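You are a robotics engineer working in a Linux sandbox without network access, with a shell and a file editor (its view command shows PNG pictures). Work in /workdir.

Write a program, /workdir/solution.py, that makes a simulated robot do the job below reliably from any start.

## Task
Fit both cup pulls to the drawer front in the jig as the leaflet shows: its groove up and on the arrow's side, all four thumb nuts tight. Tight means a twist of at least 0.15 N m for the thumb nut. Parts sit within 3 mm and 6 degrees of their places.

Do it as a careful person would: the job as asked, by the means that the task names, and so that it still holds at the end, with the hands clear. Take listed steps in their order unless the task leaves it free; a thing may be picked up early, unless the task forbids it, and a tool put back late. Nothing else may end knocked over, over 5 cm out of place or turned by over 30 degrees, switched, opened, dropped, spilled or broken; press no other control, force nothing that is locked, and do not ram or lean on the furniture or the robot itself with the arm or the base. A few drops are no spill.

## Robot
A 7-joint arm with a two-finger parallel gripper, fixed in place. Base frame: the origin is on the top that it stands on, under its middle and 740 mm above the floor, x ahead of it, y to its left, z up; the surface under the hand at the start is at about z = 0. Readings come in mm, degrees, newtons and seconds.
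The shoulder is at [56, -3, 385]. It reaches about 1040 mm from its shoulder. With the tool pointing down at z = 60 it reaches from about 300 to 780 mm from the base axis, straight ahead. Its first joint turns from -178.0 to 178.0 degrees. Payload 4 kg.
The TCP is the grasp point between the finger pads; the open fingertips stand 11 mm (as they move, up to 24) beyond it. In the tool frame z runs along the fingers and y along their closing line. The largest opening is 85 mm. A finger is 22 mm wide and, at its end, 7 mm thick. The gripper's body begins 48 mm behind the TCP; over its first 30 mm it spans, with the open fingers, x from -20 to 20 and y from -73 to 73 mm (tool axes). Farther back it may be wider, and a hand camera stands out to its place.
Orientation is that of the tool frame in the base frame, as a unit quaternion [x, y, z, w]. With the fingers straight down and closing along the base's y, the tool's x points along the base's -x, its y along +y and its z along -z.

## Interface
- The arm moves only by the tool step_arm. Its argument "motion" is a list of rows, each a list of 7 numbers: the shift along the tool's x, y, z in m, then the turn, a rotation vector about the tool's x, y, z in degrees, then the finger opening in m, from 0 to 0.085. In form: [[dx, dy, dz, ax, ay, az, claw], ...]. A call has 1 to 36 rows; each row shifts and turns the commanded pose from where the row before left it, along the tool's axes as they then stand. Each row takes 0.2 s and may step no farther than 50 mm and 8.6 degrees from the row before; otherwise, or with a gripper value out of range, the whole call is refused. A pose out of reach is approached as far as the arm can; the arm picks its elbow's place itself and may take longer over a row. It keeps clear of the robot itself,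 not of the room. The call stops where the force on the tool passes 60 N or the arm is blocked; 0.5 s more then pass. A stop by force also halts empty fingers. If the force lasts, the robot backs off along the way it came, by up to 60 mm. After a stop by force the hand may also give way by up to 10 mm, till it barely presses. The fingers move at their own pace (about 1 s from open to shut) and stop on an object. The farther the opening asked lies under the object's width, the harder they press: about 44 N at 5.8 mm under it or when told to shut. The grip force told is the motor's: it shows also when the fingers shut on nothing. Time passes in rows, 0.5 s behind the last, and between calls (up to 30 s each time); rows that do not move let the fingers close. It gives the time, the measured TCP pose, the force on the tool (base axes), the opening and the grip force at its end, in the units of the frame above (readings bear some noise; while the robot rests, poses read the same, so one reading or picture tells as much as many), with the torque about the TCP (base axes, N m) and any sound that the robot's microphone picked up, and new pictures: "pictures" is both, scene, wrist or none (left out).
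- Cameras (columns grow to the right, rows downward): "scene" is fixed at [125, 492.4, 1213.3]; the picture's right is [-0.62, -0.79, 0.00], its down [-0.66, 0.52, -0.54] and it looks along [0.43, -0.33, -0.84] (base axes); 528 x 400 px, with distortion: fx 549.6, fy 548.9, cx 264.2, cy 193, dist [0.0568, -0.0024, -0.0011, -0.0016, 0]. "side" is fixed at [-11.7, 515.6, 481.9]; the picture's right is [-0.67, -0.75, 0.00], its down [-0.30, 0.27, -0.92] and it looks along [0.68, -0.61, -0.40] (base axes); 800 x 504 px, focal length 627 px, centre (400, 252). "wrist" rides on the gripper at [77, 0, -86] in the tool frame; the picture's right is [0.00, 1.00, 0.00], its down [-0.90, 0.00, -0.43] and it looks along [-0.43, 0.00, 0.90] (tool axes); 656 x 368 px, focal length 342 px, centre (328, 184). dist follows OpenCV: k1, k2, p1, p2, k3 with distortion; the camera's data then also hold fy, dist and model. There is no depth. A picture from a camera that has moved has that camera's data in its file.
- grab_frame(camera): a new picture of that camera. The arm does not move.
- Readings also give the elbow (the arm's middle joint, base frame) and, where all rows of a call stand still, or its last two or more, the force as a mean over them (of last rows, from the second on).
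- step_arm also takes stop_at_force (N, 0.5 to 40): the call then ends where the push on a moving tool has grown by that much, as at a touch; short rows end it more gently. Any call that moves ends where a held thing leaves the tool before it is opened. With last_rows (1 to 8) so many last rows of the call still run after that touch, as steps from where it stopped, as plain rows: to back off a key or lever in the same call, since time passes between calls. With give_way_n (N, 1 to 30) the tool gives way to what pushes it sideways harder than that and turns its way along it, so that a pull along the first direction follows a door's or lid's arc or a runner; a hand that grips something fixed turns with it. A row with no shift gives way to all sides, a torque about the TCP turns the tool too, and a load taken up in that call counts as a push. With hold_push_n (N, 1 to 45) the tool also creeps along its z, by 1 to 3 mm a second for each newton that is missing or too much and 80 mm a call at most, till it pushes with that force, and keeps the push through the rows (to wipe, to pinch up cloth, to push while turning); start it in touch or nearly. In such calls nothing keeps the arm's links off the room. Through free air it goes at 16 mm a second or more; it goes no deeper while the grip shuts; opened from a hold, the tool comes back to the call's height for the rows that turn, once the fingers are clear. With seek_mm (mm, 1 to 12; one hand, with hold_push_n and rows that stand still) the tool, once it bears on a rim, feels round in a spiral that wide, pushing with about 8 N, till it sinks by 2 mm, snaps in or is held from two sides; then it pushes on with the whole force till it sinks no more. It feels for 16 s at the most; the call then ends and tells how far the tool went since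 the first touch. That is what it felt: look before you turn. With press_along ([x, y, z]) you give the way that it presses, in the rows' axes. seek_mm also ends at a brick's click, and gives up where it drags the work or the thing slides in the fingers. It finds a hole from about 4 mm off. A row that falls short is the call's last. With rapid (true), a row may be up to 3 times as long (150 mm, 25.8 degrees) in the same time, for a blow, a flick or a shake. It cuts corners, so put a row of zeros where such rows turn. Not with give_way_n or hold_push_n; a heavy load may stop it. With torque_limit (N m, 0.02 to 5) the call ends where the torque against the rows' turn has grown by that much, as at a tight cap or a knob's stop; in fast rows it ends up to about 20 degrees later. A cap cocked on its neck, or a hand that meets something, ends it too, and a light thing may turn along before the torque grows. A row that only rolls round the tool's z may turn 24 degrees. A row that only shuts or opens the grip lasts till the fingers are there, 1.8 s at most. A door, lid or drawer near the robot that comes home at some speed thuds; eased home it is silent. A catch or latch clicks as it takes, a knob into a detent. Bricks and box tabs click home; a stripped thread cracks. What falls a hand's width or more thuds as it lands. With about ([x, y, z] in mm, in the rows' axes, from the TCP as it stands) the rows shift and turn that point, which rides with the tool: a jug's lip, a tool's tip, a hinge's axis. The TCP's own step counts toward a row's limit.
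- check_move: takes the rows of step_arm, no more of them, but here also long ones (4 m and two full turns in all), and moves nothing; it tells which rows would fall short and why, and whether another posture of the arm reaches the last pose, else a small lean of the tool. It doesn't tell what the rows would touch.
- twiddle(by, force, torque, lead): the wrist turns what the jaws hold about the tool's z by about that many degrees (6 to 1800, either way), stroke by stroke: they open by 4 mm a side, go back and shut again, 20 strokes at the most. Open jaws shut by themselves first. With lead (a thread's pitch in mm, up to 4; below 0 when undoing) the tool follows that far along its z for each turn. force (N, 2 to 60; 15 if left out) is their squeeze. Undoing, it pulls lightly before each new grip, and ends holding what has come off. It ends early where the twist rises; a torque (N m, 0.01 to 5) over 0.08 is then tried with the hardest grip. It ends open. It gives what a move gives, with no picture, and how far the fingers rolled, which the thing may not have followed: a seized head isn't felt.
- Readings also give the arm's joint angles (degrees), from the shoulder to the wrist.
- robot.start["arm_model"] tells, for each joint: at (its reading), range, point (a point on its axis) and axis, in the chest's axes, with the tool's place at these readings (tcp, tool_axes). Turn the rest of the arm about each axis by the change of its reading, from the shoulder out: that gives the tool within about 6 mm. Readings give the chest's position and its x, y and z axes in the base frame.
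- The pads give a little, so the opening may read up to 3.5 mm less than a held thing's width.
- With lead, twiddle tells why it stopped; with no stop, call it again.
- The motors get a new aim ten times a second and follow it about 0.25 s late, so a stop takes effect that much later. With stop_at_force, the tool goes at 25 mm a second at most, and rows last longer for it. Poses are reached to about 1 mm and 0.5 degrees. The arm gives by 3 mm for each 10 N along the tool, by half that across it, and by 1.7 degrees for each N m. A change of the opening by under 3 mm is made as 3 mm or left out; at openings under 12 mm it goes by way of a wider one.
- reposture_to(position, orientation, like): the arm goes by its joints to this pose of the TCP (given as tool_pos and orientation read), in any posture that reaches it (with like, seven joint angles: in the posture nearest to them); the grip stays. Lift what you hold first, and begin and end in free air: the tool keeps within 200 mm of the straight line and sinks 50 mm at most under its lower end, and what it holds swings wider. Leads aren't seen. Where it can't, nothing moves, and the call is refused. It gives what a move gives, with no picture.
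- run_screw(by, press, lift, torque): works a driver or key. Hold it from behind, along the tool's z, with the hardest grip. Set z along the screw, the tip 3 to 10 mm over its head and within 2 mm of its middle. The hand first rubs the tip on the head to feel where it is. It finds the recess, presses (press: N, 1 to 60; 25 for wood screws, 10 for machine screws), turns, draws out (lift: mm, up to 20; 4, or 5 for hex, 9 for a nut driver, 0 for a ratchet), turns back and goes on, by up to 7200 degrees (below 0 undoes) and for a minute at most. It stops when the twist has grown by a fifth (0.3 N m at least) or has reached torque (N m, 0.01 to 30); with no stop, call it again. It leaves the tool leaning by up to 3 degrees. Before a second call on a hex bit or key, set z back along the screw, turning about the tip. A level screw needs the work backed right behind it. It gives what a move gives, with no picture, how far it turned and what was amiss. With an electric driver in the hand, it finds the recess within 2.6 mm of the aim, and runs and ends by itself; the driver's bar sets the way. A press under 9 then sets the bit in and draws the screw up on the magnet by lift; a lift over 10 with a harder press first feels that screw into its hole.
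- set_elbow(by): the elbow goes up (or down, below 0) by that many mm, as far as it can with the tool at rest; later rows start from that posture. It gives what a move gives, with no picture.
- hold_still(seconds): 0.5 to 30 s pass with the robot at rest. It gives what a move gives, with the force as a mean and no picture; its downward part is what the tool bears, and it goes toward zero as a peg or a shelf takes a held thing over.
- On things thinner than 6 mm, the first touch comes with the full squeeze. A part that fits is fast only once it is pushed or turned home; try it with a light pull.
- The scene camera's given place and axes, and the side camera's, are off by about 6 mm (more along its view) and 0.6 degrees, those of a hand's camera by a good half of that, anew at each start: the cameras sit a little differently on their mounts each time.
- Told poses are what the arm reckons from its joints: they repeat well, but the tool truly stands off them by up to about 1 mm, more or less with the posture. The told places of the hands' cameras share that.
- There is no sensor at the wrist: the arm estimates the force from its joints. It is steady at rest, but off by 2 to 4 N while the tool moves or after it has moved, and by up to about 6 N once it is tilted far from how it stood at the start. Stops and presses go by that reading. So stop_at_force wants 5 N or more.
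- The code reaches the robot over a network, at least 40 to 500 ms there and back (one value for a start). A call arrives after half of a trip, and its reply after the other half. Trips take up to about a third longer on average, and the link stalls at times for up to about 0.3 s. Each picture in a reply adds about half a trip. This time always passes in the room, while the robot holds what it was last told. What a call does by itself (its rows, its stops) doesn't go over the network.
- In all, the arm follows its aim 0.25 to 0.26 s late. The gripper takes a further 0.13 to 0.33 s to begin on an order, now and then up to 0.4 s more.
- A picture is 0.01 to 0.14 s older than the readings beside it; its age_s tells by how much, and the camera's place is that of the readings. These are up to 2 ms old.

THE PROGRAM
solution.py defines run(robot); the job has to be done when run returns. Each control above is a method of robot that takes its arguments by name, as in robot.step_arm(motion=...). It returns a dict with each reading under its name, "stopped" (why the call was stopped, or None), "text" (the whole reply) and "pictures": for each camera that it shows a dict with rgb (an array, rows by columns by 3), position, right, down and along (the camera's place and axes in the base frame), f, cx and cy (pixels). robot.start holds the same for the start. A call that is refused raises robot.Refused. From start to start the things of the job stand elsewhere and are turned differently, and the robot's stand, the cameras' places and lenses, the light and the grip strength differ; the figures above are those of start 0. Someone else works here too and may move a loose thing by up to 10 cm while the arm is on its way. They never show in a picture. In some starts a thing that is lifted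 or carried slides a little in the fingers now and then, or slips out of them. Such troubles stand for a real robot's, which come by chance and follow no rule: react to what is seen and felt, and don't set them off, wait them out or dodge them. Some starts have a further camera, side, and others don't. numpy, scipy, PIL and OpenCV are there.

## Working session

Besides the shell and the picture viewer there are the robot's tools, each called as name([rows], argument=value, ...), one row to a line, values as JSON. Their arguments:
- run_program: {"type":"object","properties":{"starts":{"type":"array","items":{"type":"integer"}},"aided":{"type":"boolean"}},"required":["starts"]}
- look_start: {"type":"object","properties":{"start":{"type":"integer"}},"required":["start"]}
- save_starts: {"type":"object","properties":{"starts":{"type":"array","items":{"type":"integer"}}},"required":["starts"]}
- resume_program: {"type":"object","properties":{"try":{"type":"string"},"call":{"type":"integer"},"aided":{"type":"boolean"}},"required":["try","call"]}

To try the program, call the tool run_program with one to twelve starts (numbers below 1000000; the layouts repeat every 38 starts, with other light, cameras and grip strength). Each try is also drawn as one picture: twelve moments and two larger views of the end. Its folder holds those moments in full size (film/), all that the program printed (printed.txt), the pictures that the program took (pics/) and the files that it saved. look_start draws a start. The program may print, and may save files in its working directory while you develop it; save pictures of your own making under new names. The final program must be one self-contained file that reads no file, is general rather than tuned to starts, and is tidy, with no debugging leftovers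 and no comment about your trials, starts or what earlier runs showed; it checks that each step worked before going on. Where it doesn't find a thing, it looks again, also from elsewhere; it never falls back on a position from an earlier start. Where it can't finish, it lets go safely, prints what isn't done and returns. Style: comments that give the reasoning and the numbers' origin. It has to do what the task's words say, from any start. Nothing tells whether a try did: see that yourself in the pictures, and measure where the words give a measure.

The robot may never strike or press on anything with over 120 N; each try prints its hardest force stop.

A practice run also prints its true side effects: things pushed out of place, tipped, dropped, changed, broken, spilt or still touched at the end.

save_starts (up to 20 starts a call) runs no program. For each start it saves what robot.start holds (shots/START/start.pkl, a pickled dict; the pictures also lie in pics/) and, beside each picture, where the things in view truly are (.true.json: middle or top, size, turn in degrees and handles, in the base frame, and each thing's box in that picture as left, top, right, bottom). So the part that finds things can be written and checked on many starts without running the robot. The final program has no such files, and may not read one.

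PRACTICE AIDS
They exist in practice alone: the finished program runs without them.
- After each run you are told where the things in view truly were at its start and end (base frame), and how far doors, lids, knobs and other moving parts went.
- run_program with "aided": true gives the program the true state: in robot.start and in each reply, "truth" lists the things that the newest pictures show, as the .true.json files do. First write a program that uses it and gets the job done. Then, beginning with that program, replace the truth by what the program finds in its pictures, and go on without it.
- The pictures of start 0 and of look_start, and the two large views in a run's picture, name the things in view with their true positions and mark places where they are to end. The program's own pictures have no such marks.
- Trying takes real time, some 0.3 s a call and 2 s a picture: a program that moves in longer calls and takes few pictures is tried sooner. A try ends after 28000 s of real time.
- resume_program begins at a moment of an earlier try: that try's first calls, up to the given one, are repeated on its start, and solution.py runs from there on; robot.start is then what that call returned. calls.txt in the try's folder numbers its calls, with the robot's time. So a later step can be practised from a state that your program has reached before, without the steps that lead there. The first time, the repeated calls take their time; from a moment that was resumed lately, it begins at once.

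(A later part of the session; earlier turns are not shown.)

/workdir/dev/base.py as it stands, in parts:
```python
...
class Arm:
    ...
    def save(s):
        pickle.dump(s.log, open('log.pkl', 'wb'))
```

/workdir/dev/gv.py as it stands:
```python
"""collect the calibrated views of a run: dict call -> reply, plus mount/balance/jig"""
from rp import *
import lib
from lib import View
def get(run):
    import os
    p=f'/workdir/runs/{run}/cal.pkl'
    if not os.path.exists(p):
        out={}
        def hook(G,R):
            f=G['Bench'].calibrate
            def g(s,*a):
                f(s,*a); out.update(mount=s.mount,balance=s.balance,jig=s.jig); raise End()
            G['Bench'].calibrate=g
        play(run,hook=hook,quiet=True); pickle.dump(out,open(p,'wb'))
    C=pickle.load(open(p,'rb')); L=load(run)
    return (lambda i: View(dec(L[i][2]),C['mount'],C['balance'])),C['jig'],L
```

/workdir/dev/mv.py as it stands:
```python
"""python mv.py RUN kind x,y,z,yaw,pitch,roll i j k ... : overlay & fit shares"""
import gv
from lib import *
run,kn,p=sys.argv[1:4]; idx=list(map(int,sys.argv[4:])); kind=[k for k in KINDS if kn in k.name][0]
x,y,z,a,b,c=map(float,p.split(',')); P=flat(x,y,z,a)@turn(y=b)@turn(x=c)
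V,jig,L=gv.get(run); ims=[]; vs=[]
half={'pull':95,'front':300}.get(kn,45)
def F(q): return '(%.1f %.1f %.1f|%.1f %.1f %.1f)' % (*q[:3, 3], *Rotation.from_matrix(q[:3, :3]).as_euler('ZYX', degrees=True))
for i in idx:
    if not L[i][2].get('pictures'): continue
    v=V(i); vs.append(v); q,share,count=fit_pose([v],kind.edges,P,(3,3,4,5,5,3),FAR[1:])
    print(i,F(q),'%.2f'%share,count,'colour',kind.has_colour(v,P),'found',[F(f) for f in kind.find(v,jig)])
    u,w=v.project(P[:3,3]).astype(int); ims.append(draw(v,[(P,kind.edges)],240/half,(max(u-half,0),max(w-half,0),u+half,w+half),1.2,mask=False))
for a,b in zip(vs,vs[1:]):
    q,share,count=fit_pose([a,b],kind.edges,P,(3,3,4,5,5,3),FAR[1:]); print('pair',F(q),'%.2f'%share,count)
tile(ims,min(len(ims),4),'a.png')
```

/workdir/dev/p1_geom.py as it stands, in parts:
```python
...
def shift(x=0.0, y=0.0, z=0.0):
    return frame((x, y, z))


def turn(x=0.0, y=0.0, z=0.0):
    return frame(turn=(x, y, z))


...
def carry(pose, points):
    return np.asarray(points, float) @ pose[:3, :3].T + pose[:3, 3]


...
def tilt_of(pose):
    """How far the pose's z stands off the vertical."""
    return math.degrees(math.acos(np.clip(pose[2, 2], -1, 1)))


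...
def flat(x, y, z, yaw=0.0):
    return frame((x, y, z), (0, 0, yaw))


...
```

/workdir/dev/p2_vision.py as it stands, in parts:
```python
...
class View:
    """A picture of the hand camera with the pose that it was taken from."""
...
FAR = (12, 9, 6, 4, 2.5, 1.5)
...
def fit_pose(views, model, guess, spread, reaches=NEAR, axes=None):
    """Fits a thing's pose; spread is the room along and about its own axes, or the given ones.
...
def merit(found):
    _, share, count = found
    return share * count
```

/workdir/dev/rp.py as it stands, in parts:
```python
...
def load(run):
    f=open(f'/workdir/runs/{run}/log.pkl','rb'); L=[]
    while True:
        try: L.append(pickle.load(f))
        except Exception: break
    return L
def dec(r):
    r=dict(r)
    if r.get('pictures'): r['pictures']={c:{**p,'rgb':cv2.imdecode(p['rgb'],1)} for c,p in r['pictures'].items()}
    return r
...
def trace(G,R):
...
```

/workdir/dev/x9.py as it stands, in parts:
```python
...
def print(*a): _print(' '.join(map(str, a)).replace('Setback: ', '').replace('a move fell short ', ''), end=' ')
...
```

run_program(starts=[45,0,31,39,40,43,47,50,51,53,54,56], aided=true)

```text
start 45: the program ran to its end; ended at 2180 s after 342 calls; force stops 0; side effects: none; picture: runs/035_start45/film.png
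truly, at the start (base frame, mm): drawer front middle [600.0, -143.0, 27.0], turned -180.0 degrees; copper cup pull middle [865.0, -90.0, 41.0], turned -180.0 degrees; copper cup pull middle [865.0, 25.0, 41.0], turned -180.0 degrees; thick washer middle [365.0, -110.0, 19.0], turned -180.0 degrees; thick washer middle [305.0, -110.0, 19.0], turned -180.0 degrees; thick washer middle [365.0, -55.0, 19.0], turned -180.0 degrees; thick washer middle [305.0, -55.0, 19.0], turned -180.0 degrees; thumb nut middle [365.0, 15.0, 16.0], turned 180.0 degrees; thumb nut middle [305.0, 15.0, 16.0], turned 180.0 degrees; thumb nut middle [365.0, 75.0, 16.0], turned 180.0 degrees; thumb nut middle [305.0, 75.0, 16.0], turned 180.0 degrees; pull jig middle [600.0, -40.0, 32.0], turned -180.0 degrees
truly, at the end (base frame, mm): drawer front middle [601.0, -39.0, 63.0], turned 180.0 degrees; copper cup pull middle [675.0, -40.0, 57.0], turned 179.0 degrees; copper cup pull middle [525.0, -38.0, 57.0], turned 180.0 degrees; thick washer middle [643.0, -45.0, 72.0], turned 176.0 degrees; thick washer middle [494.0, -44.0, 72.0], turned -179.0 degrees; thick washer middle [707.0, -46.0, 72.0], turned 180.0 degrees; thick washer middle [558.0, -44.0, 72.0], turned -180.0 degrees; thumb nut middle [557.0, -45.0, 80.0], turned 157.0 degrees; thumb nut middle [493.0, -44.0, 80.0], turned 135.0 degrees; thumb nut middle [707.0, -46.0, 80.0], turned 142.0 degrees; thumb nut middle [643.0, -45.0, 80.0], turned 138.0 degrees; pull jig middle [600.0, -39.0, 32.0], turned 180.0 degrees; drawer project board middle [600.0, -20.0, 19.0], turned 180.0 degrees
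Setback: the thumb nut isn't seen where it was.
Done.

start 0: the program ran to its end; ended at 1598 s after 298 calls; force stops 0; side effects: none; picture: runs/035_start0/film.png
truly, at the start (base frame, mm): drawer front middle [650.0, -143.0, 27.0], turned 180.0 degrees; copper cup pull middle [944.0, -77.0, 30.0], turned -102.0 degrees; copper cup pull middle [915.0, 25.0, 41.0], turned 180.0 degrees; thick washer middle [415.0, -110.0, 19.0], turned 180.0 degrees; thick washer middle [355.0, -110.0, 19.0], turned 180.0 degrees; thick washer middle [415.0, -55.0, 19.0], turned 180.0 degrees; thick washer middle [355.0, -55.0, 19.0], turned 180.0 degrees; thumb nut middle [415.0, 15.0, 16.0], turned 180.0 degrees; thumb nut middle [355.0, 15.0, 16.0], turned 180.0 degrees; thumb nut middle [415.0, 75.0, 16.0], turned 180.0 degrees; thumb nut middle [355.0, 75.0, 16.0], turned 180.0 degrees; drawer leaflet middle [680.0, -331.0, 133.0], turned 172.0 degrees
truly, at the end (base frame, mm): drawer front middle [651.0, -40.0, 63.0], turned -180.0 degrees; copper cup pull middle [575.0, -40.0, 57.0], turned 180.0 degrees; copper cup pull middle [725.0, -40.0, 57.0], turned -180.0 degrees; thick washer middle [694.0, -46.0, 72.0], turned 165.0 degrees; thick washer middle [543.0, -46.0, 72.0], turned 168.0 degrees; thick washer middle [757.0, -46.0, 72.0], turned 172.0 degrees; thick washer middle [608.0, -46.0, 72.0], turned 163.0 degrees; thumb nut middle [757.0, -46.0, 80.0], turned 129.0 degrees; thumb nut middle [543.0, -46.0, 80.0], turned 134.0 degrees; thumb nut middle [693.0, -46.0, 80.0], turned 115.0 degrees; thumb nut middle [607.0, -46.0, 80.0], turned 118.0 degrees; pull jig middle [650.0, -40.0, 32.0], turned 180.0 degrees; drawer project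 board middle [650.0, -20.0, 19.0], turned 180.0 degrees
Done.

start 31: the program ran to its end; ended at 1548 s after 310 calls; force stops 0; side effects: none; picture: runs/035_start31/film.png
truly, at the start (base frame, mm): drawer front middle [650.0, -143.0, 27.0], turned 180.0 degrees; copper cup pull middle [915.0, -90.0, 41.0], turned 180.0 degrees; copper cup pull middle [900.0, 2.0, 32.0], turned 103.0 degrees; thick washer middle [415.0, -110.0, 19.0], turned 180.0 degrees; thick washer middle [355.0, -110.0, 19.0], turned 180.0 degrees; thick washer middle [415.0, -55.0, 19.0], turned 180.0 degrees; thick washer middle [355.0, -55.0, 19.0], turned 180.0 degrees; thumb nut middle [415.0, 15.0, 16.0], turned 180.0 degrees; thumb nut middle [355.0, 15.0, 16.0], turned 180.0 degrees; thumb nut middle [415.0, 75.0, 16.0], turned 180.0 degrees; thumb nut middle [351.0, 63.0, 16.0], turned 103.0 degrees; pull jig middle [650.0, -40.0, 32.0], turned -180.0 degrees; drawer project board middle [650.0, -20.0, 19.0], turned -180.0 degrees; drawer leaflet middle [660.0, -336.0, 133.0], turned -178.0 degrees
truly, at the end (base frame, mm): drawer front middle [650.0, -41.0, 63.0], turned 180.0 degrees; copper cup pull middle [725.0, -41.0, 57.0], turned 180.0 degrees; copper cup pull middle [575.0, -40.0, 57.0], turned 179.0 degrees; thick washer middle [693.0, -47.0, 72.0], turned -156.0 degrees; thick washer middle [543.0, -46.0, 72.0], turned 166.0 degrees; thick washer middle [757.0, -47.0, 72.0], turned 179.0 degrees; thick washer middle [607.0, -47.0, 72.0], turned 177.0 degrees; thumb nut middle [757.0, -47.0, 80.0], turned 148.0 degrees; thumb nut middle [607.0, -46.0, 80.0], turned 152.0 degrees; thumb nut middle [693.0, -47.0, 80.0], turned 146.0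 degrees; thumb nut middle [543.0, -46.0, 80.0], turned 37.0 degrees; pull jig middle [650.0, -40.0, 32.0], turned 180.0 degrees; drawer project board middle [650.0, -20.0, 19.0], turned 180.0 degrees
Setback: a move fell short (stopped in row 2: the held thing left the tool; the commanded pose is now the measured one).
Done.

start 39: the program ran to its end; ended at 2310 s after 361 calls; force stops 0; side effects: none; picture: runs/035_start39/film.png
truly, at the start (base frame, mm): drawer front middle [650.0, -93.0, 27.0], turned -180.0 degrees; copper cup pull middle [915.0, -40.0, 41.0], turned -180.0 degrees; copper cup pull middle [915.0, 75.0, 41.0], turned -180.0 degrees; thick washer middle [415.0, -60.0, 19.0], turned -180.0 degrees; thick washer middle [355.0, -60.0, 19.0], turned -180.0 degrees; thick washer middle [415.0, -5.0, 19.0], turned -180.0 degrees; thick washer middle [355.0, -5.0, 19.0], turned -180.0 degrees; thumb nut middle [415.0, 65.0, 16.0], turned 180.0 degrees; thumb nut middle [355.0, 65.0, 16.0], turned 180.0 degrees; thumb nut middle [398.0, 141.0, 16.0], turned -94.0 degrees; thumb nut middle [355.0, 125.0, 16.0], turned 180.0 degrees; pull jig middle [650.0, 10.0, 32.0], turned -180.0 degrees; drawer project board middle [650.0, 30.0, 19.0], turned -180.0 degrees; drawer leaflet middle [688.0, -314.0, 133.0], turned 178.0 degrees
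truly, at the end (base frame, mm): drawer front middle [650.0, 9.0, 63.0], turned 180.0 degrees; copper cup pull middle [724.0, 9.0, 57.0], turned 179.0 degrees; copper cup pull middle [575.0, 10.0, 57.0], turned 179.0 degrees; thick washer middle [692.0, 2.0, 72.0], turned 179.0 degrees; thick washer middle [543.0, 4.0, 72.0], turned 177.0 degrees; thick washer middle [756.0, 1.0, 72.0], turned -165.0 degrees; thick washer middle [607.0, 3.0, 72.0], turned 180.0 degrees; thumb nut middle [543.0, 4.0, 80.0], turned 130.0 degrees; thumb nut middle [756.0, 2.0, 80.0], turned 132.0 degrees; thumb nut middle [607.0, 3.0, 80.0], turned -158.0 degrees; thumb nut middle [692.0, 3.0, 80.0], turned 116.0 degrees; pull jig middle [650.0, 10.0, 32.0], turned 179.0 degrees; drawer project board middle [650.0, 30.0, 19.0], turned 180.0 degrees
Setback: the thumb nut isn't seen where it was.
Done.

start 40: the program ran to its end; ended at 2199 s after 333 calls; force stops 0; side effects: none; picture: runs/035_start40/film.png
truly, at the start (base frame, mm): drawer front middle [650.0, -143.0, 27.0], turned -180.0 degrees; copper cup pull middle [915.0, -90.0, 41.0], turned -180.0 degrees; copper cup pull middle [915.0, 25.0, 41.0], turned -180.0 degrees; thick washer middle [415.0, -110.0, 19.0], turned -180.0 degrees; thick washer middle [355.0, -110.0, 19.0], turned -180.0 degrees; thick washer middle [415.0, -55.0, 19.0], turned -180.0 degrees; thick washer middle [355.0, -55.0, 19.0], turned -180.0 degrees; thumb nut middle [415.0, 15.0, 16.0], turned 180.0 degrees; thumb nut middle [355.0, 15.0, 16.0], turned 180.0 degrees; thumb nut middle [417.0, 60.0, 16.0], turned 44.0 degrees; thumb nut middle [355.0, 75.0, 16.0], turned 180.0 degrees; drawer leaflet middle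 [632.0, -358.0, 133.0], turned 165.0 degrees; pull jig middle [650.0, -40.0, 32.0], turned -180.0 degrees; drawer project board middle [650.0, -20.0, 19.0], turned -180.0 degrees
truly, at the end (base frame, mm): drawer front middle [651.0, -40.0, 63.0], turned 180.0 degrees; copper cup pull middle [725.0, -41.0, 57.0], turned 179.0 degrees; copper cup pull middle [575.0, -39.0, 57.0], turned 179.0 degrees; thick washer middle [693.0, -47.0, 72.0], turned -180.0 degrees; thick washer middle [543.0, -45.0, 72.0], turned 172.0 degrees; thick washer middle [757.0, -47.0, 72.0], turned -176.0 degrees; thick washer middle [607.0, -46.0, 72.0], turned -179.0 degrees; thumb nut middle [757.0, -47.0, 80.0], turned 148.0 degrees; thumb nut middle [607.0, -46.0, 80.0], turned 141.0 degrees; thumb nut middle [693.0, -46.0, 80.0], turned -4.0 degrees; thumb nut middle [543.0, -45.0, 80.0], turned 130.0 degrees; pull jig middle [650.0, -40.0, 32.0], turned 179.0 degrees; drawer project board middle [650.0, -20.0, 19.0], turned 180.0 degrees
Done.

start 43: the program ran to its end; ended at 1816 s after 386 calls; force stops 0; side effects: none; picture: runs/035_start43/film.png
truly, at the start (base frame, mm): drawer front middle [650.0, -143.0, 27.0], turned -180.0 degrees; copper cup pull middle [915.0, -90.0, 41.0], turned -180.0 degrees; copper cup pull middle [915.0, 25.0, 41.0], turned -180.0 degrees; thick washer middle [415.0, -110.0, 19.0], turned -180.0 degrees; thick washer middle [355.0, -110.0, 19.0], turned -180.0 degrees; thick washer middle [415.0, -55.0, 19.0], turned -180.0 degrees; thick washer middle [355.0, -55.0, 19.0], turned -180.0 degrees; thumb nut middle [415.0, 15.0, 16.0], turned 180.0 degrees; thumb nut middle [355.0, 15.0, 16.0], turned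 180.0 degrees; thumb nut middle [402.0, 65.0, 16.0], turned 88.0 degrees; thumb nut middle [345.0, 59.0, 16.0], turned 58.0 degrees; drawer leaflet middle [691.0, -362.0, 133.0], turned 170.0 degrees
truly, at the end (base frame, mm): drawer front middle [652.0, -40.0, 63.0], turned -180.0 degrees; copper cup pull middle [726.0, -40.0, 57.0], turned -180.0 degrees; copper cup pull middle [576.0, -40.0, 57.0], turned 179.0 degrees; thick washer middle [694.0, -46.0, 72.0], turned -143.0 degrees; thick washer middle [545.0, -46.0, 72.0], turned -178.0 degrees; thick washer middle [758.0, -46.0, 72.0], turned 154.0 degrees; thick washer middle [609.0, -46.0, 72.0], turned -179.0 degrees; thumb nut middle [544.0, -46.0, 80.0], turned 141.0 degrees; thumb nut middle [694.0, -46.0, 80.0], turned 136.0 degrees; thumb nut middle [758.0, -46.0, 80.0], turned 46.0 degrees; thumb nut middle [608.0, -47.0, 80.0], turned 13.0 degrees; pull jig middle [651.0, -40.0, 32.0], turned 180.0 degrees; drawer project board middle [650.0, -20.0, 19.0], turned 180.0 degrees
Setback: a move fell short (stopped in row 2: the held thing left the tool; the commanded pose is now the measured one).
Setback: a move fell short (stopped in row 1: the held thing left the tool; the commanded pose is now the measured one).
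Setback: the fingers met something on their way to the thumb nut.
Done.

start 47: the program ran to its end; ended at 2392 s after 360 calls; force stops 0; side effects: none; picture: runs/035_start47/film.png
truly, at the start (base frame, mm): drawer front middle [650.0, -193.0, 27.0], turned -180.0 degrees; copper cup pull middle [915.0, -140.0, 41.0], turned -180.0 degrees; copper cup pull middle [915.0, -25.0, 41.0], turned -180.0 degrees; thick washer middle [415.0, -160.0, 19.0], turned -180.0 degrees; thick washer middle [355.0, -160.0, 19.0], turned -180.0 degrees; thick washer middle [415.0, -105.0, 19.0], turned -180.0 degrees; thick washer middle [355.0, -105.0, 19.0], turned -180.0 degrees; thumb nut middle [421.0, -21.0, 16.0], turned 13.0 degrees; thumb nut middle [355.0, -35.0, 16.0], turned 180.0 degrees; thumb nut middle [425.0, 31.0, 16.0], turned -87.0 degrees; thumb nut middle [374.0, 30.0, 16.0], turned -53.0 degrees; drawer leaflet middle [756.0, -404.0, 133.0], turned 173.0 degrees
truly, at the end (base frame, mm): drawer front middle [650.0, -90.0, 63.0], turned 179.0 degrees; copper cup pull middle [724.0, -91.0, 57.0], turned 179.0 degrees; copper cup pull middle [574.0, -89.0, 57.0], turned 179.0 degrees; thick washer middle [692.0, -97.0, 72.0], turned 178.0 degrees; thick washer middle [543.0, -94.0, 72.0], turned -177.0 degrees; thick washer middle [757.0, -97.0, 72.0], turned 179.0 degrees; thick washer middle [607.0, -96.0, 72.0], turned 157.0 degrees; thumb nut middle [756.0, -97.0, 80.0], turned -23.0 degrees; thumb nut middle [606.0, -96.0, 80.0], turned 130.0 degrees; thumb nut middle [692.0, -96.0, 80.0], turned -139.0 degrees; thumb nut middle [542.0, -94.0, 80.0], turned -104.0 degrees; pull jig middle [650.0, -90.0, 32.0],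 turned 179.0 degrees; drawer project board middle [650.0, -70.0, 19.0], turned 180.0 degrees
Setback: a move fell short (stopped in row 9: the held thing left the tool; the commanded pose is now the measured one).
Done.

start 50: the program ran to its end; ended at 1684 s after 322 calls; force stops 0; side effects: none; picture: runs/035_start50/film.png
truly, at the start (base frame, mm): drawer front middle [600.0, -143.0, 27.0], turned -180.0 degrees; copper cup pull middle [865.0, -90.0, 41.0], turned -180.0 degrees; copper cup pull middle [865.0, 25.0, 41.0], turned -180.0 degrees; thick washer middle [365.0, -110.0, 19.0], turned -180.0 degrees; thick washer middle [305.0, -110.0, 19.0], turned -180.0 degrees; thick washer middle [365.0, -55.0, 19.0], turned -180.0 degrees; thick washer middle [305.0, -55.0, 19.0], turned -180.0 degrees; thumb nut middle [355.0, 33.0, 16.0], turned -133.0 degrees; thumb nut middle [305.0, 15.0, 16.0], turned 180.0 degrees; thumb nut middle [365.0, 75.0, 16.0], turned 180.0 degrees; thumb nut middle [288.0, 73.0, 16.0], turned -34.0 degrees
truly, at the end (base frame, mm): drawer front middle [601.0, -40.0, 63.0], turned 180.0 degrees; copper cup pull middle [675.0, -40.0, 57.0], turned 179.0 degrees; copper cup pull middle [525.0, -39.0, 57.0], turned 180.0 degrees; thick washer middle [643.0, -46.0, 72.0], turned -178.0 degrees; thick washer middle [494.0, -45.0, 72.0], turned -163.0 degrees; thick washer middle [707.0, -47.0, 72.0], turned 178.0 degrees; thick washer middle [558.0, -46.0, 72.0], turned -178.0 degrees; thumb nut middle [643.0, -46.0, 80.0], turned -162.0 degrees; thumb nut middle [557.0, -45.0, 80.0], turned 143.0 degrees; thumb nut middle [707.0, -46.0, 80.0], turned 108.0 degrees; thumb nut middle [493.0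, -45.0, 80.0], turned -74.0 degrees; pull jig middle [600.0, -40.0, 32.0], turned 180.0 degrees; drawer project board middle [600.0, -20.0, 19.0], turned 180.0 degrees
Done.

start 51: the program ran to its end; ended at 1516 s after 299 calls; force stops 0; side effects: none; picture: runs/035_start51/film.png
truly, at the start (base frame, mm): drawer front middle [600.0, -143.0, 27.0], turned -180.0 degrees; copper cup pull middle [865.0, -90.0, 41.0], turned -180.0 degrees; copper cup pull middle [865.0, 25.0, 41.0], turned -180.0 degrees; thick washer middle [365.0, -110.0, 19.0], turned -180.0 degrees; thick washer middle [305.0, -110.0, 19.0], turned -180.0 degrees; thick washer middle [365.0, -55.0, 19.0], turned -180.0 degrees; thick washer middle [305.0, -55.0, 19.0], turned -180.0 degrees; thumb nut middle [365.0, 15.0, 16.0], turned 180.0 degrees; thumb nut middle [305.0, 15.0, 16.0], turned 180.0 degrees; thumb nut middle [365.0, 75.0, 16.0], turned 180.0 degrees; thumb nut middle [305.0, 75.0, 16.0], turned 180.0 degrees; pull jig middle [600.0, -40.0, 32.0], turned -180.0 degrees; drawer project board middle [600.0, -20.0, 19.0], turned -180.0 degrees
truly, at the end (base frame, mm): drawer front middle [601.0, -41.0, 63.0], turned -180.0 degrees; copper cup pull middle [675.0, -40.0, 57.0], turned -180.0 degrees; copper cup pull middle [525.0, -41.0, 57.0], turned 180.0 degrees; thick washer middle [643.0, -47.0, 72.0], turned 179.0 degrees; thick washer middle [493.0, -48.0, 72.0], turned -178.0 degrees; thick washer middle [707.0, -47.0, 72.0], turned -164.0 degrees; thick washer middle [557.0, -47.0, 72.0], turned -178.0 degrees; thumb nut middle [707.0, -46.0, 80.0], turned 141.0 degrees; thumb nut middle [557.0, -47.0, 80.0], turned 141.0 degrees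; thumb nut middle [643.0, -46.0, 80.0], turned 134.0 degrees; thumb nut middle [493.0, -47.0, 80.0], turned 134.0 degrees; pull jig middle [600.0, -40.0, 32.0], turned 180.0 degrees; drawer project board middle [600.0, -20.0, 19.0], turned 180.0 degrees
Done.

start 53: the program ran to its end; ended at 1686 s after 325 calls; force stops 0; side effects: none; picture: runs/035_start53/film.png
truly, at the start (base frame, mm): drawer front middle [650.0, -193.0, 27.0], turned -180.0 degrees; copper cup pull middle [915.0, -140.0, 41.0], turned -180.0 degrees; copper cup pull middle [915.0, -25.0, 41.0], turned -180.0 degrees; thick washer middle [415.0, -160.0, 19.0], turned -180.0 degrees; thick washer middle [355.0, -160.0, 19.0], turned -180.0 degrees; thick washer middle [415.0, -105.0, 19.0], turned -180.0 degrees; thick washer middle [355.0, -105.0, 19.0], turned -180.0 degrees; thumb nut middle [415.0, -35.0, 16.0], turned 180.0 degrees; thumb nut middle [355.0, -35.0, 16.0], turned 180.0 degrees; thumb nut middle [415.0, 25.0, 16.0], turned 180.0 degrees; thumb nut middle [337.0, 11.0, 16.0], turned -161.0 degrees; pull jig middle [650.0, -90.0, 32.0], turned -180.0 degrees; drawer project board middle [650.0, -70.0, 19.0], turned -180.0 degrees
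truly, at the end (base frame, mm): drawer front middle [650.0, -91.0, 63.0], turned -180.0 degrees; copper cup pull middle [724.0, -91.0, 57.0], turned 179.0 degrees; copper cup pull middle [574.0, -91.0, 57.0], turned 180.0 degrees; thick washer middle [693.0, -97.0, 72.0], turned 165.0 degrees; thick washer middle [542.0, -97.0, 72.0], turned 166.0 degrees; thick washer middle [757.0, -97.0, 72.0], turned 165.0 degrees; thick washer middle [606.0, -97.0, 72.0], turned 165.0 degrees; thumb nut middle [756.0, -97.0, 80.0], turned 138.0 degrees; thumb nut middle [606.0, -97.0, 80.0], turned 143.0 degrees; thumb nut middle [692.0, -97.0, 80.0], turned 139.0 degrees; thumb nut middle [542.0, -97.0, 80.0], turned 158.0 degrees; pull jig middle [649.0, -91.0, 32.0], turned 180.0 degrees; drawer project board middle [650.0, -70.0, 19.0], turned 180.0 degrees
Done.

start 54: the program ran to its end; ended at 2110 s after 334 calls; force stops 0; side effects: none; picture: runs/035_start54/film.png
truly, at the start (base frame, mm): drawer front middle [600.0, -143.0, 27.0], turned -180.0 degrees; copper cup pull middle [865.0, -90.0, 41.0], turned -180.0 degrees; copper cup pull middle [865.0, 25.0, 41.0], turned -180.0 degrees; thick washer middle [365.0, -110.0, 19.0], turned -180.0 degrees; thick washer middle [305.0, -110.0, 19.0], turned -180.0 degrees; thick washer middle [365.0, -55.0, 19.0], turned -180.0 degrees; thick washer middle [305.0, -55.0, 19.0], turned -180.0 degrees; thumb nut middle [365.0, 15.0, 16.0], turned 180.0 degrees; thumb nut middle [305.0, 15.0, 16.0], turned 180.0 degrees; thumb nut middle [346.0, 57.0, 16.0], turned -85.0 degrees; thumb nut middle [305.0, 75.0, 16.0], turned 180.0 degrees; drawer leaflet middle [519.0, -368.0, 133.0],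 turned 179.0 degrees
truly, at the end (base frame, mm): drawer front middle [600.0, -40.0, 63.0], turned 179.0 degrees; copper cup pull middle [674.0, -40.0, 57.0], turned 179.0 degrees; copper cup pull middle [524.0, -39.0, 57.0], turned 179.0 degrees; thick washer middle [642.0, -46.0, 72.0], turned -157.0 degrees; thick washer middle [493.0, -44.0, 72.0], turned -177.0 degrees; thick washer middle [707.0, -47.0, 72.0], turned 179.0 degrees; thick washer middle [557.0, -45.0, 72.0], turned 177.0 degrees; thumb nut middle [706.0, -47.0, 80.0], turned 140.0 degrees; thumb nut middle [556.0, -45.0, 80.0], turned 152.0 degrees; thumb nut middle [642.0, -46.0, 80.0], turned -130.0 degrees; thumb nut middle [492.0, -44.0, 80.0], turned 137.0 degrees; pull jig middle [600.0, -39.0, 32.0], turned 180.0 degrees; drawer project board middle [600.0, -20.0, 19.0], turned 180.0 degrees
Done.

start 56: the program ran to its end; ended at 2098 s after 340 calls; force stops 0; side effects: none; picture: runs/035_start56/film.png
truly, at the start (base frame, mm): drawer front middle [600.0, -193.0, 27.0], turned -180.0 degrees; copper cup pull middle [865.0, -140.0, 41.0], turned -180.0 degrees; copper cup pull middle [865.0, -25.0, 41.0], turned -180.0 degrees; thick washer middle [365.0, -160.0, 19.0], turned -180.0 degrees; thick washer middle [305.0, -160.0, 19.0], turned -180.0 degrees; thick washer middle [365.0, -105.0, 19.0], turned -180.0 degrees; thick washer middle [305.0, -105.0, 19.0], turned -180.0 degrees; thumb nut middle [365.0, -35.0, 16.0], turned 180.0 degrees; thumb nut middle [305.0, -35.0, 16.0], turned 180.0 degrees; thumb nut middle [365.0, 25.0, 16.0], turned 180.0 degrees; thumb nut middle [303.0, 10.0, 16.0], turned -90.0 degrees
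truly, at the end (base frame, mm): drawer front middle [601.0, -91.0, 63.0], turned 180.0 degrees; copper cup pull middle [675.0, -91.0, 57.0], turned 179.0 degrees; copper cup pull middle [525.0, -90.0, 57.0], turned 179.0 degrees; thick washer middle [643.0, -97.0, 72.0], turned -177.0 degrees; thick washer middle [494.0, -97.0, 72.0], turned -172.0 degrees; thick washer middle [708.0, -98.0, 72.0], turned 179.0 degrees; thick washer middle [558.0, -97.0, 72.0], turned 178.0 degrees; thumb nut middle [557.0, -97.0, 80.0], turned 146.0 degrees; thumb nut middle [643.0, -97.0, 80.0], turned -168.0 degrees; thumb nut middle [707.0, -98.0, 80.0], turned 139.0 degrees; thumb nut middle [493.0, -96.0, 80.0], turned -130.0 degrees; pull jig middle [600.0, -91.0, 32.0], turned 180.0 degrees; drawer project board middle [600.0, -70.0, 19.0], turned 180.0 degrees
Setback: a move fell short (stopped in row 3: the held thing left the tool; the commanded pose is now the measured one).
Done.
```

```bash
cd /workdir/runs; grep -h heard 035_*/trace.txt | cut -d' ' -f2- | sort | uniq -c; grep twiddle 035_start39/trace.txt | cut -c1-90 | head -14; for s in 45 39 43 47 31 56; do echo == $s; grep -B2 -A5 SETBACK 035_start$s/trace.txt | cut -c1-120; done
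```

```text
#185  twiddle 900.0 None
#188  twiddle 900.0 None
#191  twiddle 772.0 None
#194  twiddle 150.0 None
#197  twiddle 2.0 the twist at the wrist rose to the torque asked for
#220  twiddle 900.0 None
#223  twiddle 900.0 None
#226  twiddle 689.0 None
#229  twiddle 352.0 None
#232  twiddle 1.0 the twist at the wrist rose to the torque asked for
#258  twiddle 900.0 None
#261  twiddle 900.0 None
#264  twiddle 810.0 None
#268  twiddle 295.0 None
== 45
#247  sits True (0.5 0.6 0.5|0.2 0.0 -1.3)
#249 measure nut (305.3 14.9 22.1|30.0 -0.0 -0.1) true 305 15 16 y180 t0
#250 SETBACK the thumb nut isn't seen where it was
#253 jig (600.1 -40.4 0.4|-0.1 0.0 -0.0)
#257 measure nut None hint (305.3 14.9 22.1|30.0 -0.0 -0.1)
#259 measure nut (384.5 2.4 22.5|0.4 -0.2 0.2) true 384 3 16 y154 t0
#263  took lean 0 roll 4 w 21.6 cost 0
#266  seat (1.3 0.9 0.0|0.1 -0.0 0.0)
== 39
#157  sits True (0.8 -0.2 -0.1|0.2 1.8 -1.8)
#159 measure nut (398.3 140.9 21.3|60.6 1.5 1.4) true 398 141 16 y-94 t0
#160 SETBACK the thumb nut isn't seen where it was
#163 jig (650.3 10.2 -0.6|-0.3 0.0 0.0)
#165 measure nut (355.2 65.2 21.3|0.0 0.9 -0.9) true 355 65 16 y180 t0
#169  took lean 0 roll -3 w 21.1 cost 0
#172  SLID (0.2 -0.0 3.3|0.0 -0.1 0.0)
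#172  seat (-0.3 0.6 -0.0|0.3 -0.0 -0.0)
== 43
#15 measure pull (915.7 -89.9 38.5|-0.4 -0.1 1.5) true 915 -90 41 y-180 t0
#19  took lean 30 roll -5 w 41.5 cost 0
#20 SETBACK a move fell short (stopped in row 2: the held thing left the tool
#21 SETBACK a move fell short (stopped in row 1: the held thing left the tool
#24 jig (650.6 -39.8 -0.3|-0.4 -0.0 0.0)
#26 measure pull (920.8 -92.6 43.2|-2.1 -1.7 9.3) true 920 -93 46 y179 t9
#30  took lean 33 roll -2 w 41.5 cost 0
#32  SLID (-2.1 -0.1 2.2|-0.0 1.7 0.0)
#34  seat (0.4 0.1 -0.4|-0.0 0.0 -0.0)
--
#272  sits False (-0.1 0.5 -12.0|0.4 2.8 -178.2)
#272  plan ('park', '(-110.0 112.0 22.3|-90.0 0.0 105.0)')
#275 SETBACK the fingers met something on their way to the thumb nut
#278 jig (650.6 -39.8 -0.3|-0.4 -0.0 0.0)
#280 measure nut (694.1 -46.4 86.3|0.0 4.6 -0.1) true 694 -47 80 y139 t0
#280  sits True (0.6 -0.3 0.0|0.4 4.7 -0.1)
#283  twiddle 2.0 the twist at the wrist rose to the torque asked for
#287 measure nut (694.0 -45.8 85.9|0.1 1.5 -1.0) true 694 -46 80 y137 t0
== 47
#225 measure nut (355.4 -33.8 22.9|-0.1 0.1 1.0) true 355 -35 16 y180 t0
#229  took lean 0 roll 6 w 21.2 cost 0
#231 SETBACK a move fell short (stopped in row 9: the held thing left the tool
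#234 jig (650.6 -90.5 0.5|0.4 -0.0 0.0)
#236 measure nut (469.1 -80.3 22.9|149.2 -1.1 3.5) true 468 -82 16 y-180 t0
#240  took lean 0 roll -7 w 22.1 cost 0
#243  seat (-0.7 1.7 0.0|-0.4 0.0 -0.0)
#248  in (-0.3 1.9 5.5|74.7 0.2 0.1)
== 31
#53 measure front (649.6 -143.2 35.4|-0.1 -0.1 -0.0) true 650 -143 27 y180 t0
#57  took lean 0 roll -14 w 58.1 cost 0
#58 SETBACK a move fell short (stopped in row 2: the held thing left the tool
#60 jig (649.4 -40.2 -0.1|-0.1 0.0 -0.0)
#62 measure front (650.5 -144.8 35.2|0.8 -0.0 -0.1) true 651 -145 27 y-179 t0
#66  took lean 0 roll -15 w 58.1 cost 0
#69  seat (0.4 -0.0 0.0|-0.1 -0.0 0.0)
#72  in (0.7 -0.2 1.3|-0.4 -0.3 -0.1)
== 56
#241  sits True (0.1 -0.6 0.1|-0.1 2.1 -0.6)
#243 measure nut (303.8 10.1 22.1|150.1 0.1 0.8) true 303 10 16 y-90 t0
#247 SETBACK a move fell short (stopped in row 3: the held thing left the tool
#250 jig (600.8 -89.9 0.8|-0.1 -0.0 -0.0)
#252 measure nut (303.2 10.0 21.7|0.1 -0.2 0.1) true 303 10 16 y-89 t0
#256  took lean 10 roll -3 w 22.0 cost 10
#259  seat (0.9 -0.3 -0.0|0.1 0.0 0.0)
#264  in (0.5 -0.2 4.2|-89.9 0.0 -0.2)
```

```bash
cd /workdir/dev; sed -n '/^#266/,/^#290/p' ../runs/035_start43/trace.txt | cut -c1-110; python mv.py 035_start43 nut 694,-46.3,85.8,0,0,0 269 270 271 272 279 280; cp ../v/a.png ../v/b.png;  python mv.py 035_start43 nut 694,-45.8,74.3,0,2.8,-178.2 269 270 271 272 279 280; python -c "
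from PIL import Image
a=Image.open('/workdir/v/b.png');b=Image.open('/workdir/v/a.png');c=Image.new('RGB',(a.width,a.height+b.height));c.paste(a,(0,0));c.paste(b,(0,a.height));c.resize((c.width*2//3,c.height*2//3)).save('/workdir/v/a.png')"
```

```text
271 (694.5 -46.2 85.1|0.1 0.4 -0.2) 0.83 63 colour True found ['(758.8 -46.2 85.9|0.0 -1.1 -1.1)', '(421.6 17.9 20.7|121.4 1.3 49.4)', '(694.6 -46.3 85.2|-0.0 0.6 -0.1)']
272 (692.9 -46.8 84.5|-0.0 1.4 -1.1) 0.78 59 colour True found ['(757.5 -46.7 84.6|-0.0 -0.9 3.3)', '(691.2 -48.5 73.7|-1.0 10.6 169.2)']
279 (694.3 -45.6 84.6|-0.1 -1.3 2.2) 0.34 26 colour True found ['(759.2 -45.6 84.3|-0.2 -5.7 3.3)', '(694.8 -46.1 85.5|0.6 5.3 13.1)']
280 (693.4 -46.6 85.8|0.2 0.1 -0.4) 0.86 65 colour True found ['(757.7 -48.1 81.7|-0.4 2.6 -19.7)', '(692.3 -47.9 75.8|-0.9 10.3 170.1)']
pair (693.7 -46.3 85.8|-0.2 2.5 -1.1) 0.61 93
pair (693.8 -46.1 86.3|-0.1 2.3 -0.7) 0.59 89
pair (694.0 -46.3 86.2|0.1 3.4 -1.2) 0.65 99
271 (694.5 -46.2 76.8|0.3 5.7 -173.7) 0.78 67 colour True found ['(758.8 -46.2 85.9|0.0 -1.1 -1.1)', '(421.6 17.9 20.7|121.4 1.3 49.4)', '(694.6 -46.3 85.2|-0.0 0.6 -0.1)']
272 (693.8 -45.2 77.8|-0.1 7.0 177.6) 0.63 54 colour True found ['(757.5 -46.7 84.6|-0.0 -0.9 3.3)', '(691.2 -48.5 73.7|-1.0 10.6 169.2)']
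279 (693.9 -45.1 74.1|0.2 5.8 -172.8) 0.60 52 colour True found ['(759.2 -45.6 84.3|-0.2 -5.7 3.3)', '(694.8 -46.1 85.5|0.6 5.3 13.1)']
280 (693.3 -46.6 77.5|-0.2 8.4 174.4) 0.72 62 colour True found ['(757.7 -48.1 81.7|-0.4 2.6 -19.7)', '(692.3 -47.9 75.8|-0.9 10.3 170.1)']
pair (693.4 -45.6 74.5|0.2 3.0 -178.4) 0.56 96
pair (693.3 -45.6 74.6|-0.2 3.7 -178.4) 0.51 88
pair (694.0 -45.8 74.9|-0.2 1.4 -178.4) 0.53 91
```

View /workdir/v/a.png

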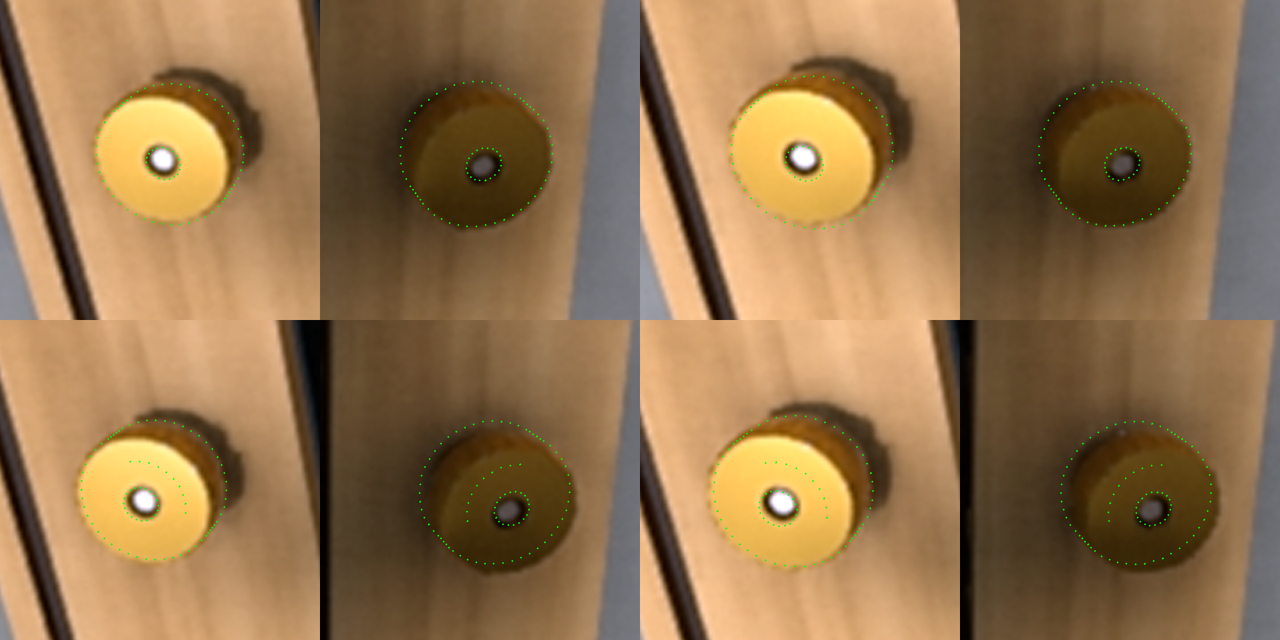

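```bash
cd /workdir/dev; cat > nr.py <<'E'
"""nut regression set: pairs of views with truth"""
import gv,re,glob,pickle,os
from lib import *
out=[]
for d in sorted(glob.glob('/workdir/runs/02[45]_*')+glob.glob('/workdir/runs/035_*')):
    run=os.path.basename(d)
    if not os.path.exists(d+'/trace.txt'): continue
    T=open(d+'/trace.txt').read()
    M=re.findall(r'#(\d+) measure nut \(([^|]*)\|([^)]*)\) true (\S+) (\S+) (\S+) y\S+ t(\d+)',T)
    if not M: continue
    try: V,jig,L=gv.get(run)
    except Exception as e: print(run,e); continue
    C=pickle.load(open(d+'/cal.pkl','rb'))
    for k,(i,p,a,x,y,z,t) in enumerate(M):
        i=int(i); t=int(t)
        if t==0 and k%3 and not (run=='035_start43' and i>265): continue
        if not (L[i-1][2].get('pictures') and L[i][2].get('pictures')): continue
        a=list(map(float,a.split())); P=flat(*map(float,p.split()),a[0])@turn(y=a[1])@turn(x=a[2])
        out.append((run,i,L[i-1][2],L[i][2],C,P,t,float(z)))
pickle.dump(out,open('nuts.pkl','wb')); print(len(out),Counter((o[6]//20*20,o[7]>50) for o in out))
E
python nr.py; cat > nr2.py <<'E'
import pickle,sys
from rp import dec
from lib import *
import lib
S=pickle.load(open('nuts.pkl','rb')); rng=np.random.default_rng(0); res=[]
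for run,i,a,b,C,P,t,z in S:
    if 20<t<160: continue
    vs=[View(dec(r),C['mount'],C['balance']) for r in (a,b)]
    head=carry(P,(0,0,-4.5)); up=t<90; m={}
    for flip in (0,180):
        fits=[fit_pose(vs,nut_edges,shift(*head+rng.normal(0,.7,3)+(0,0,dz))@turn(x=flip)@shift(z=4.5),(3,3,4,5,5,3),FAR[1:]) for dz in (-3,0,3)]
        m[flip]=max(fits,key=merit)
    good,bad=(m[0],m[180]) if up else (m[180],m[0])
    res.append((merit(good)/max(merit(bad),1),good[1],up,z>50,min(tilt_of(good[0]),180-tilt_of(good[0])),run,i))
for key in ((True,False),(True,True),(False,False),(False,True)):
    R=[r for r in res if r[2:4]==key]
    if R: print(key,len(R),'ratio',np.percentile([r[0] for r in R],(0,5,50)),'share',np.percentile([r[1] for r in R],(0,5,50)),'tilt',np.percentile([r[4] for r in R],(50,95,100)),[(r[5],r[6]) for r in sorted(R)[:2]])
E
time python nr2.py
```

```text
163 Counter({(0, False): 93, (0, True): 65, (180, False): 4, (80, False): 1})
(True, False) 93 ratio [1.04 1.32 1.57] share [0.62 0.83 0.92] tilt [0.56 1.3  2.08] [('035_start43', 321), ('035_start43', 173)]
(True, True) 65 ratio [1.08 1.21 1.53] share [0.61 0.65 0.84] tilt [1.16 3.03 3.71] [('035_start43', 272), ('035_start43', 370)]
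(False, False) 4 ratio [1.78 1.79 1.83] share [0.93 0.93 0.97] tilt [1.01 1.07 1.07] [('024_start22', 258), ('024_start22', 319)]
real	0m21.578s
user	0m21.358s
sys	0m0.371s
```

```bash
cd /workdir/dev; ls; wc -l p*.py; cat mk.sh; cat ed.py
```

```text
a1.py
a2.py
a3.py
a4.py
a5.py
a6.py
a7.py
a8.py
b1.py
b2.py
base.py
c1.py
c2.py
c3.py
c4.py
cal.pkl
cal.py
cl.py
cl2.py
data.py
dd.py
e1.py
e2.py
e3.py
ed.py
ed1.py
gv.py
h1.py
h2.py
h3.py
h4.py
h5.py
h6.py
hs.py
hue.py
hue2.py
jl.py
lastv.py
lib.py
mc.py
mc2.py
mc3.py
mk.sh
mont.py
mv.py
nr.py
nr2.py
nuts.pkl
old
oor.py
ortho.py
p1_geom.py
p2_vision.py
p3_parts.py
p4_find.py
p5_arm.py
p6_kinds.py
p7_bench.py
p8_job.py
pl.py
ps2.py
ps3.py
pset.py
rb.py
rp.py
sk.py
sl.py
sl2.py
st.py
st2.py
st3.py
st4.py
t1.py
t10.py
t11.py
t12.py
t13.py
t2.py
t20.py
t21.py
t22.py
t23.py
t24.py
t25.py
t26.py
t27.py
t3.py
t4.py
t5.py
t6.py
t7.py
t8.py
t9.py
tw.py
tw2.py
v1.py
w2.py
ws.py
x1.py
x10.py
x11.py
x12.py
x13.py
x2.py
x3.py
x4.py
x5.py
x6.py
x7.py
x8.py
x9.py
xh.py
xl.py
  110 p1_geom.py
  299 p2_vision.py
  108 p3_parts.py
  215 p4_find.py
  164 p5_arm.py
  413 p6_kinds.py
  280 p7_bench.py
  326 p8_job.py
   20 pl.py
   30 ps2.py
   15 ps3.py
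   17 pset.py
 1997 total
#!/bin/bash
# usage: mk.sh experiment.py  -> solution.py = parts + experiment
cd /workdir/dev; cat p[0-9]*_*.py $@ > ../solution.py; python -m py_compile ../solution.py
def sub(f,a,b,n=1):
    s=open('/workdir/dev/'+f).read(); assert a in s,(f,a); open('/workdir/dev/'+f,'w').write(s.replace(a,b,n))
```

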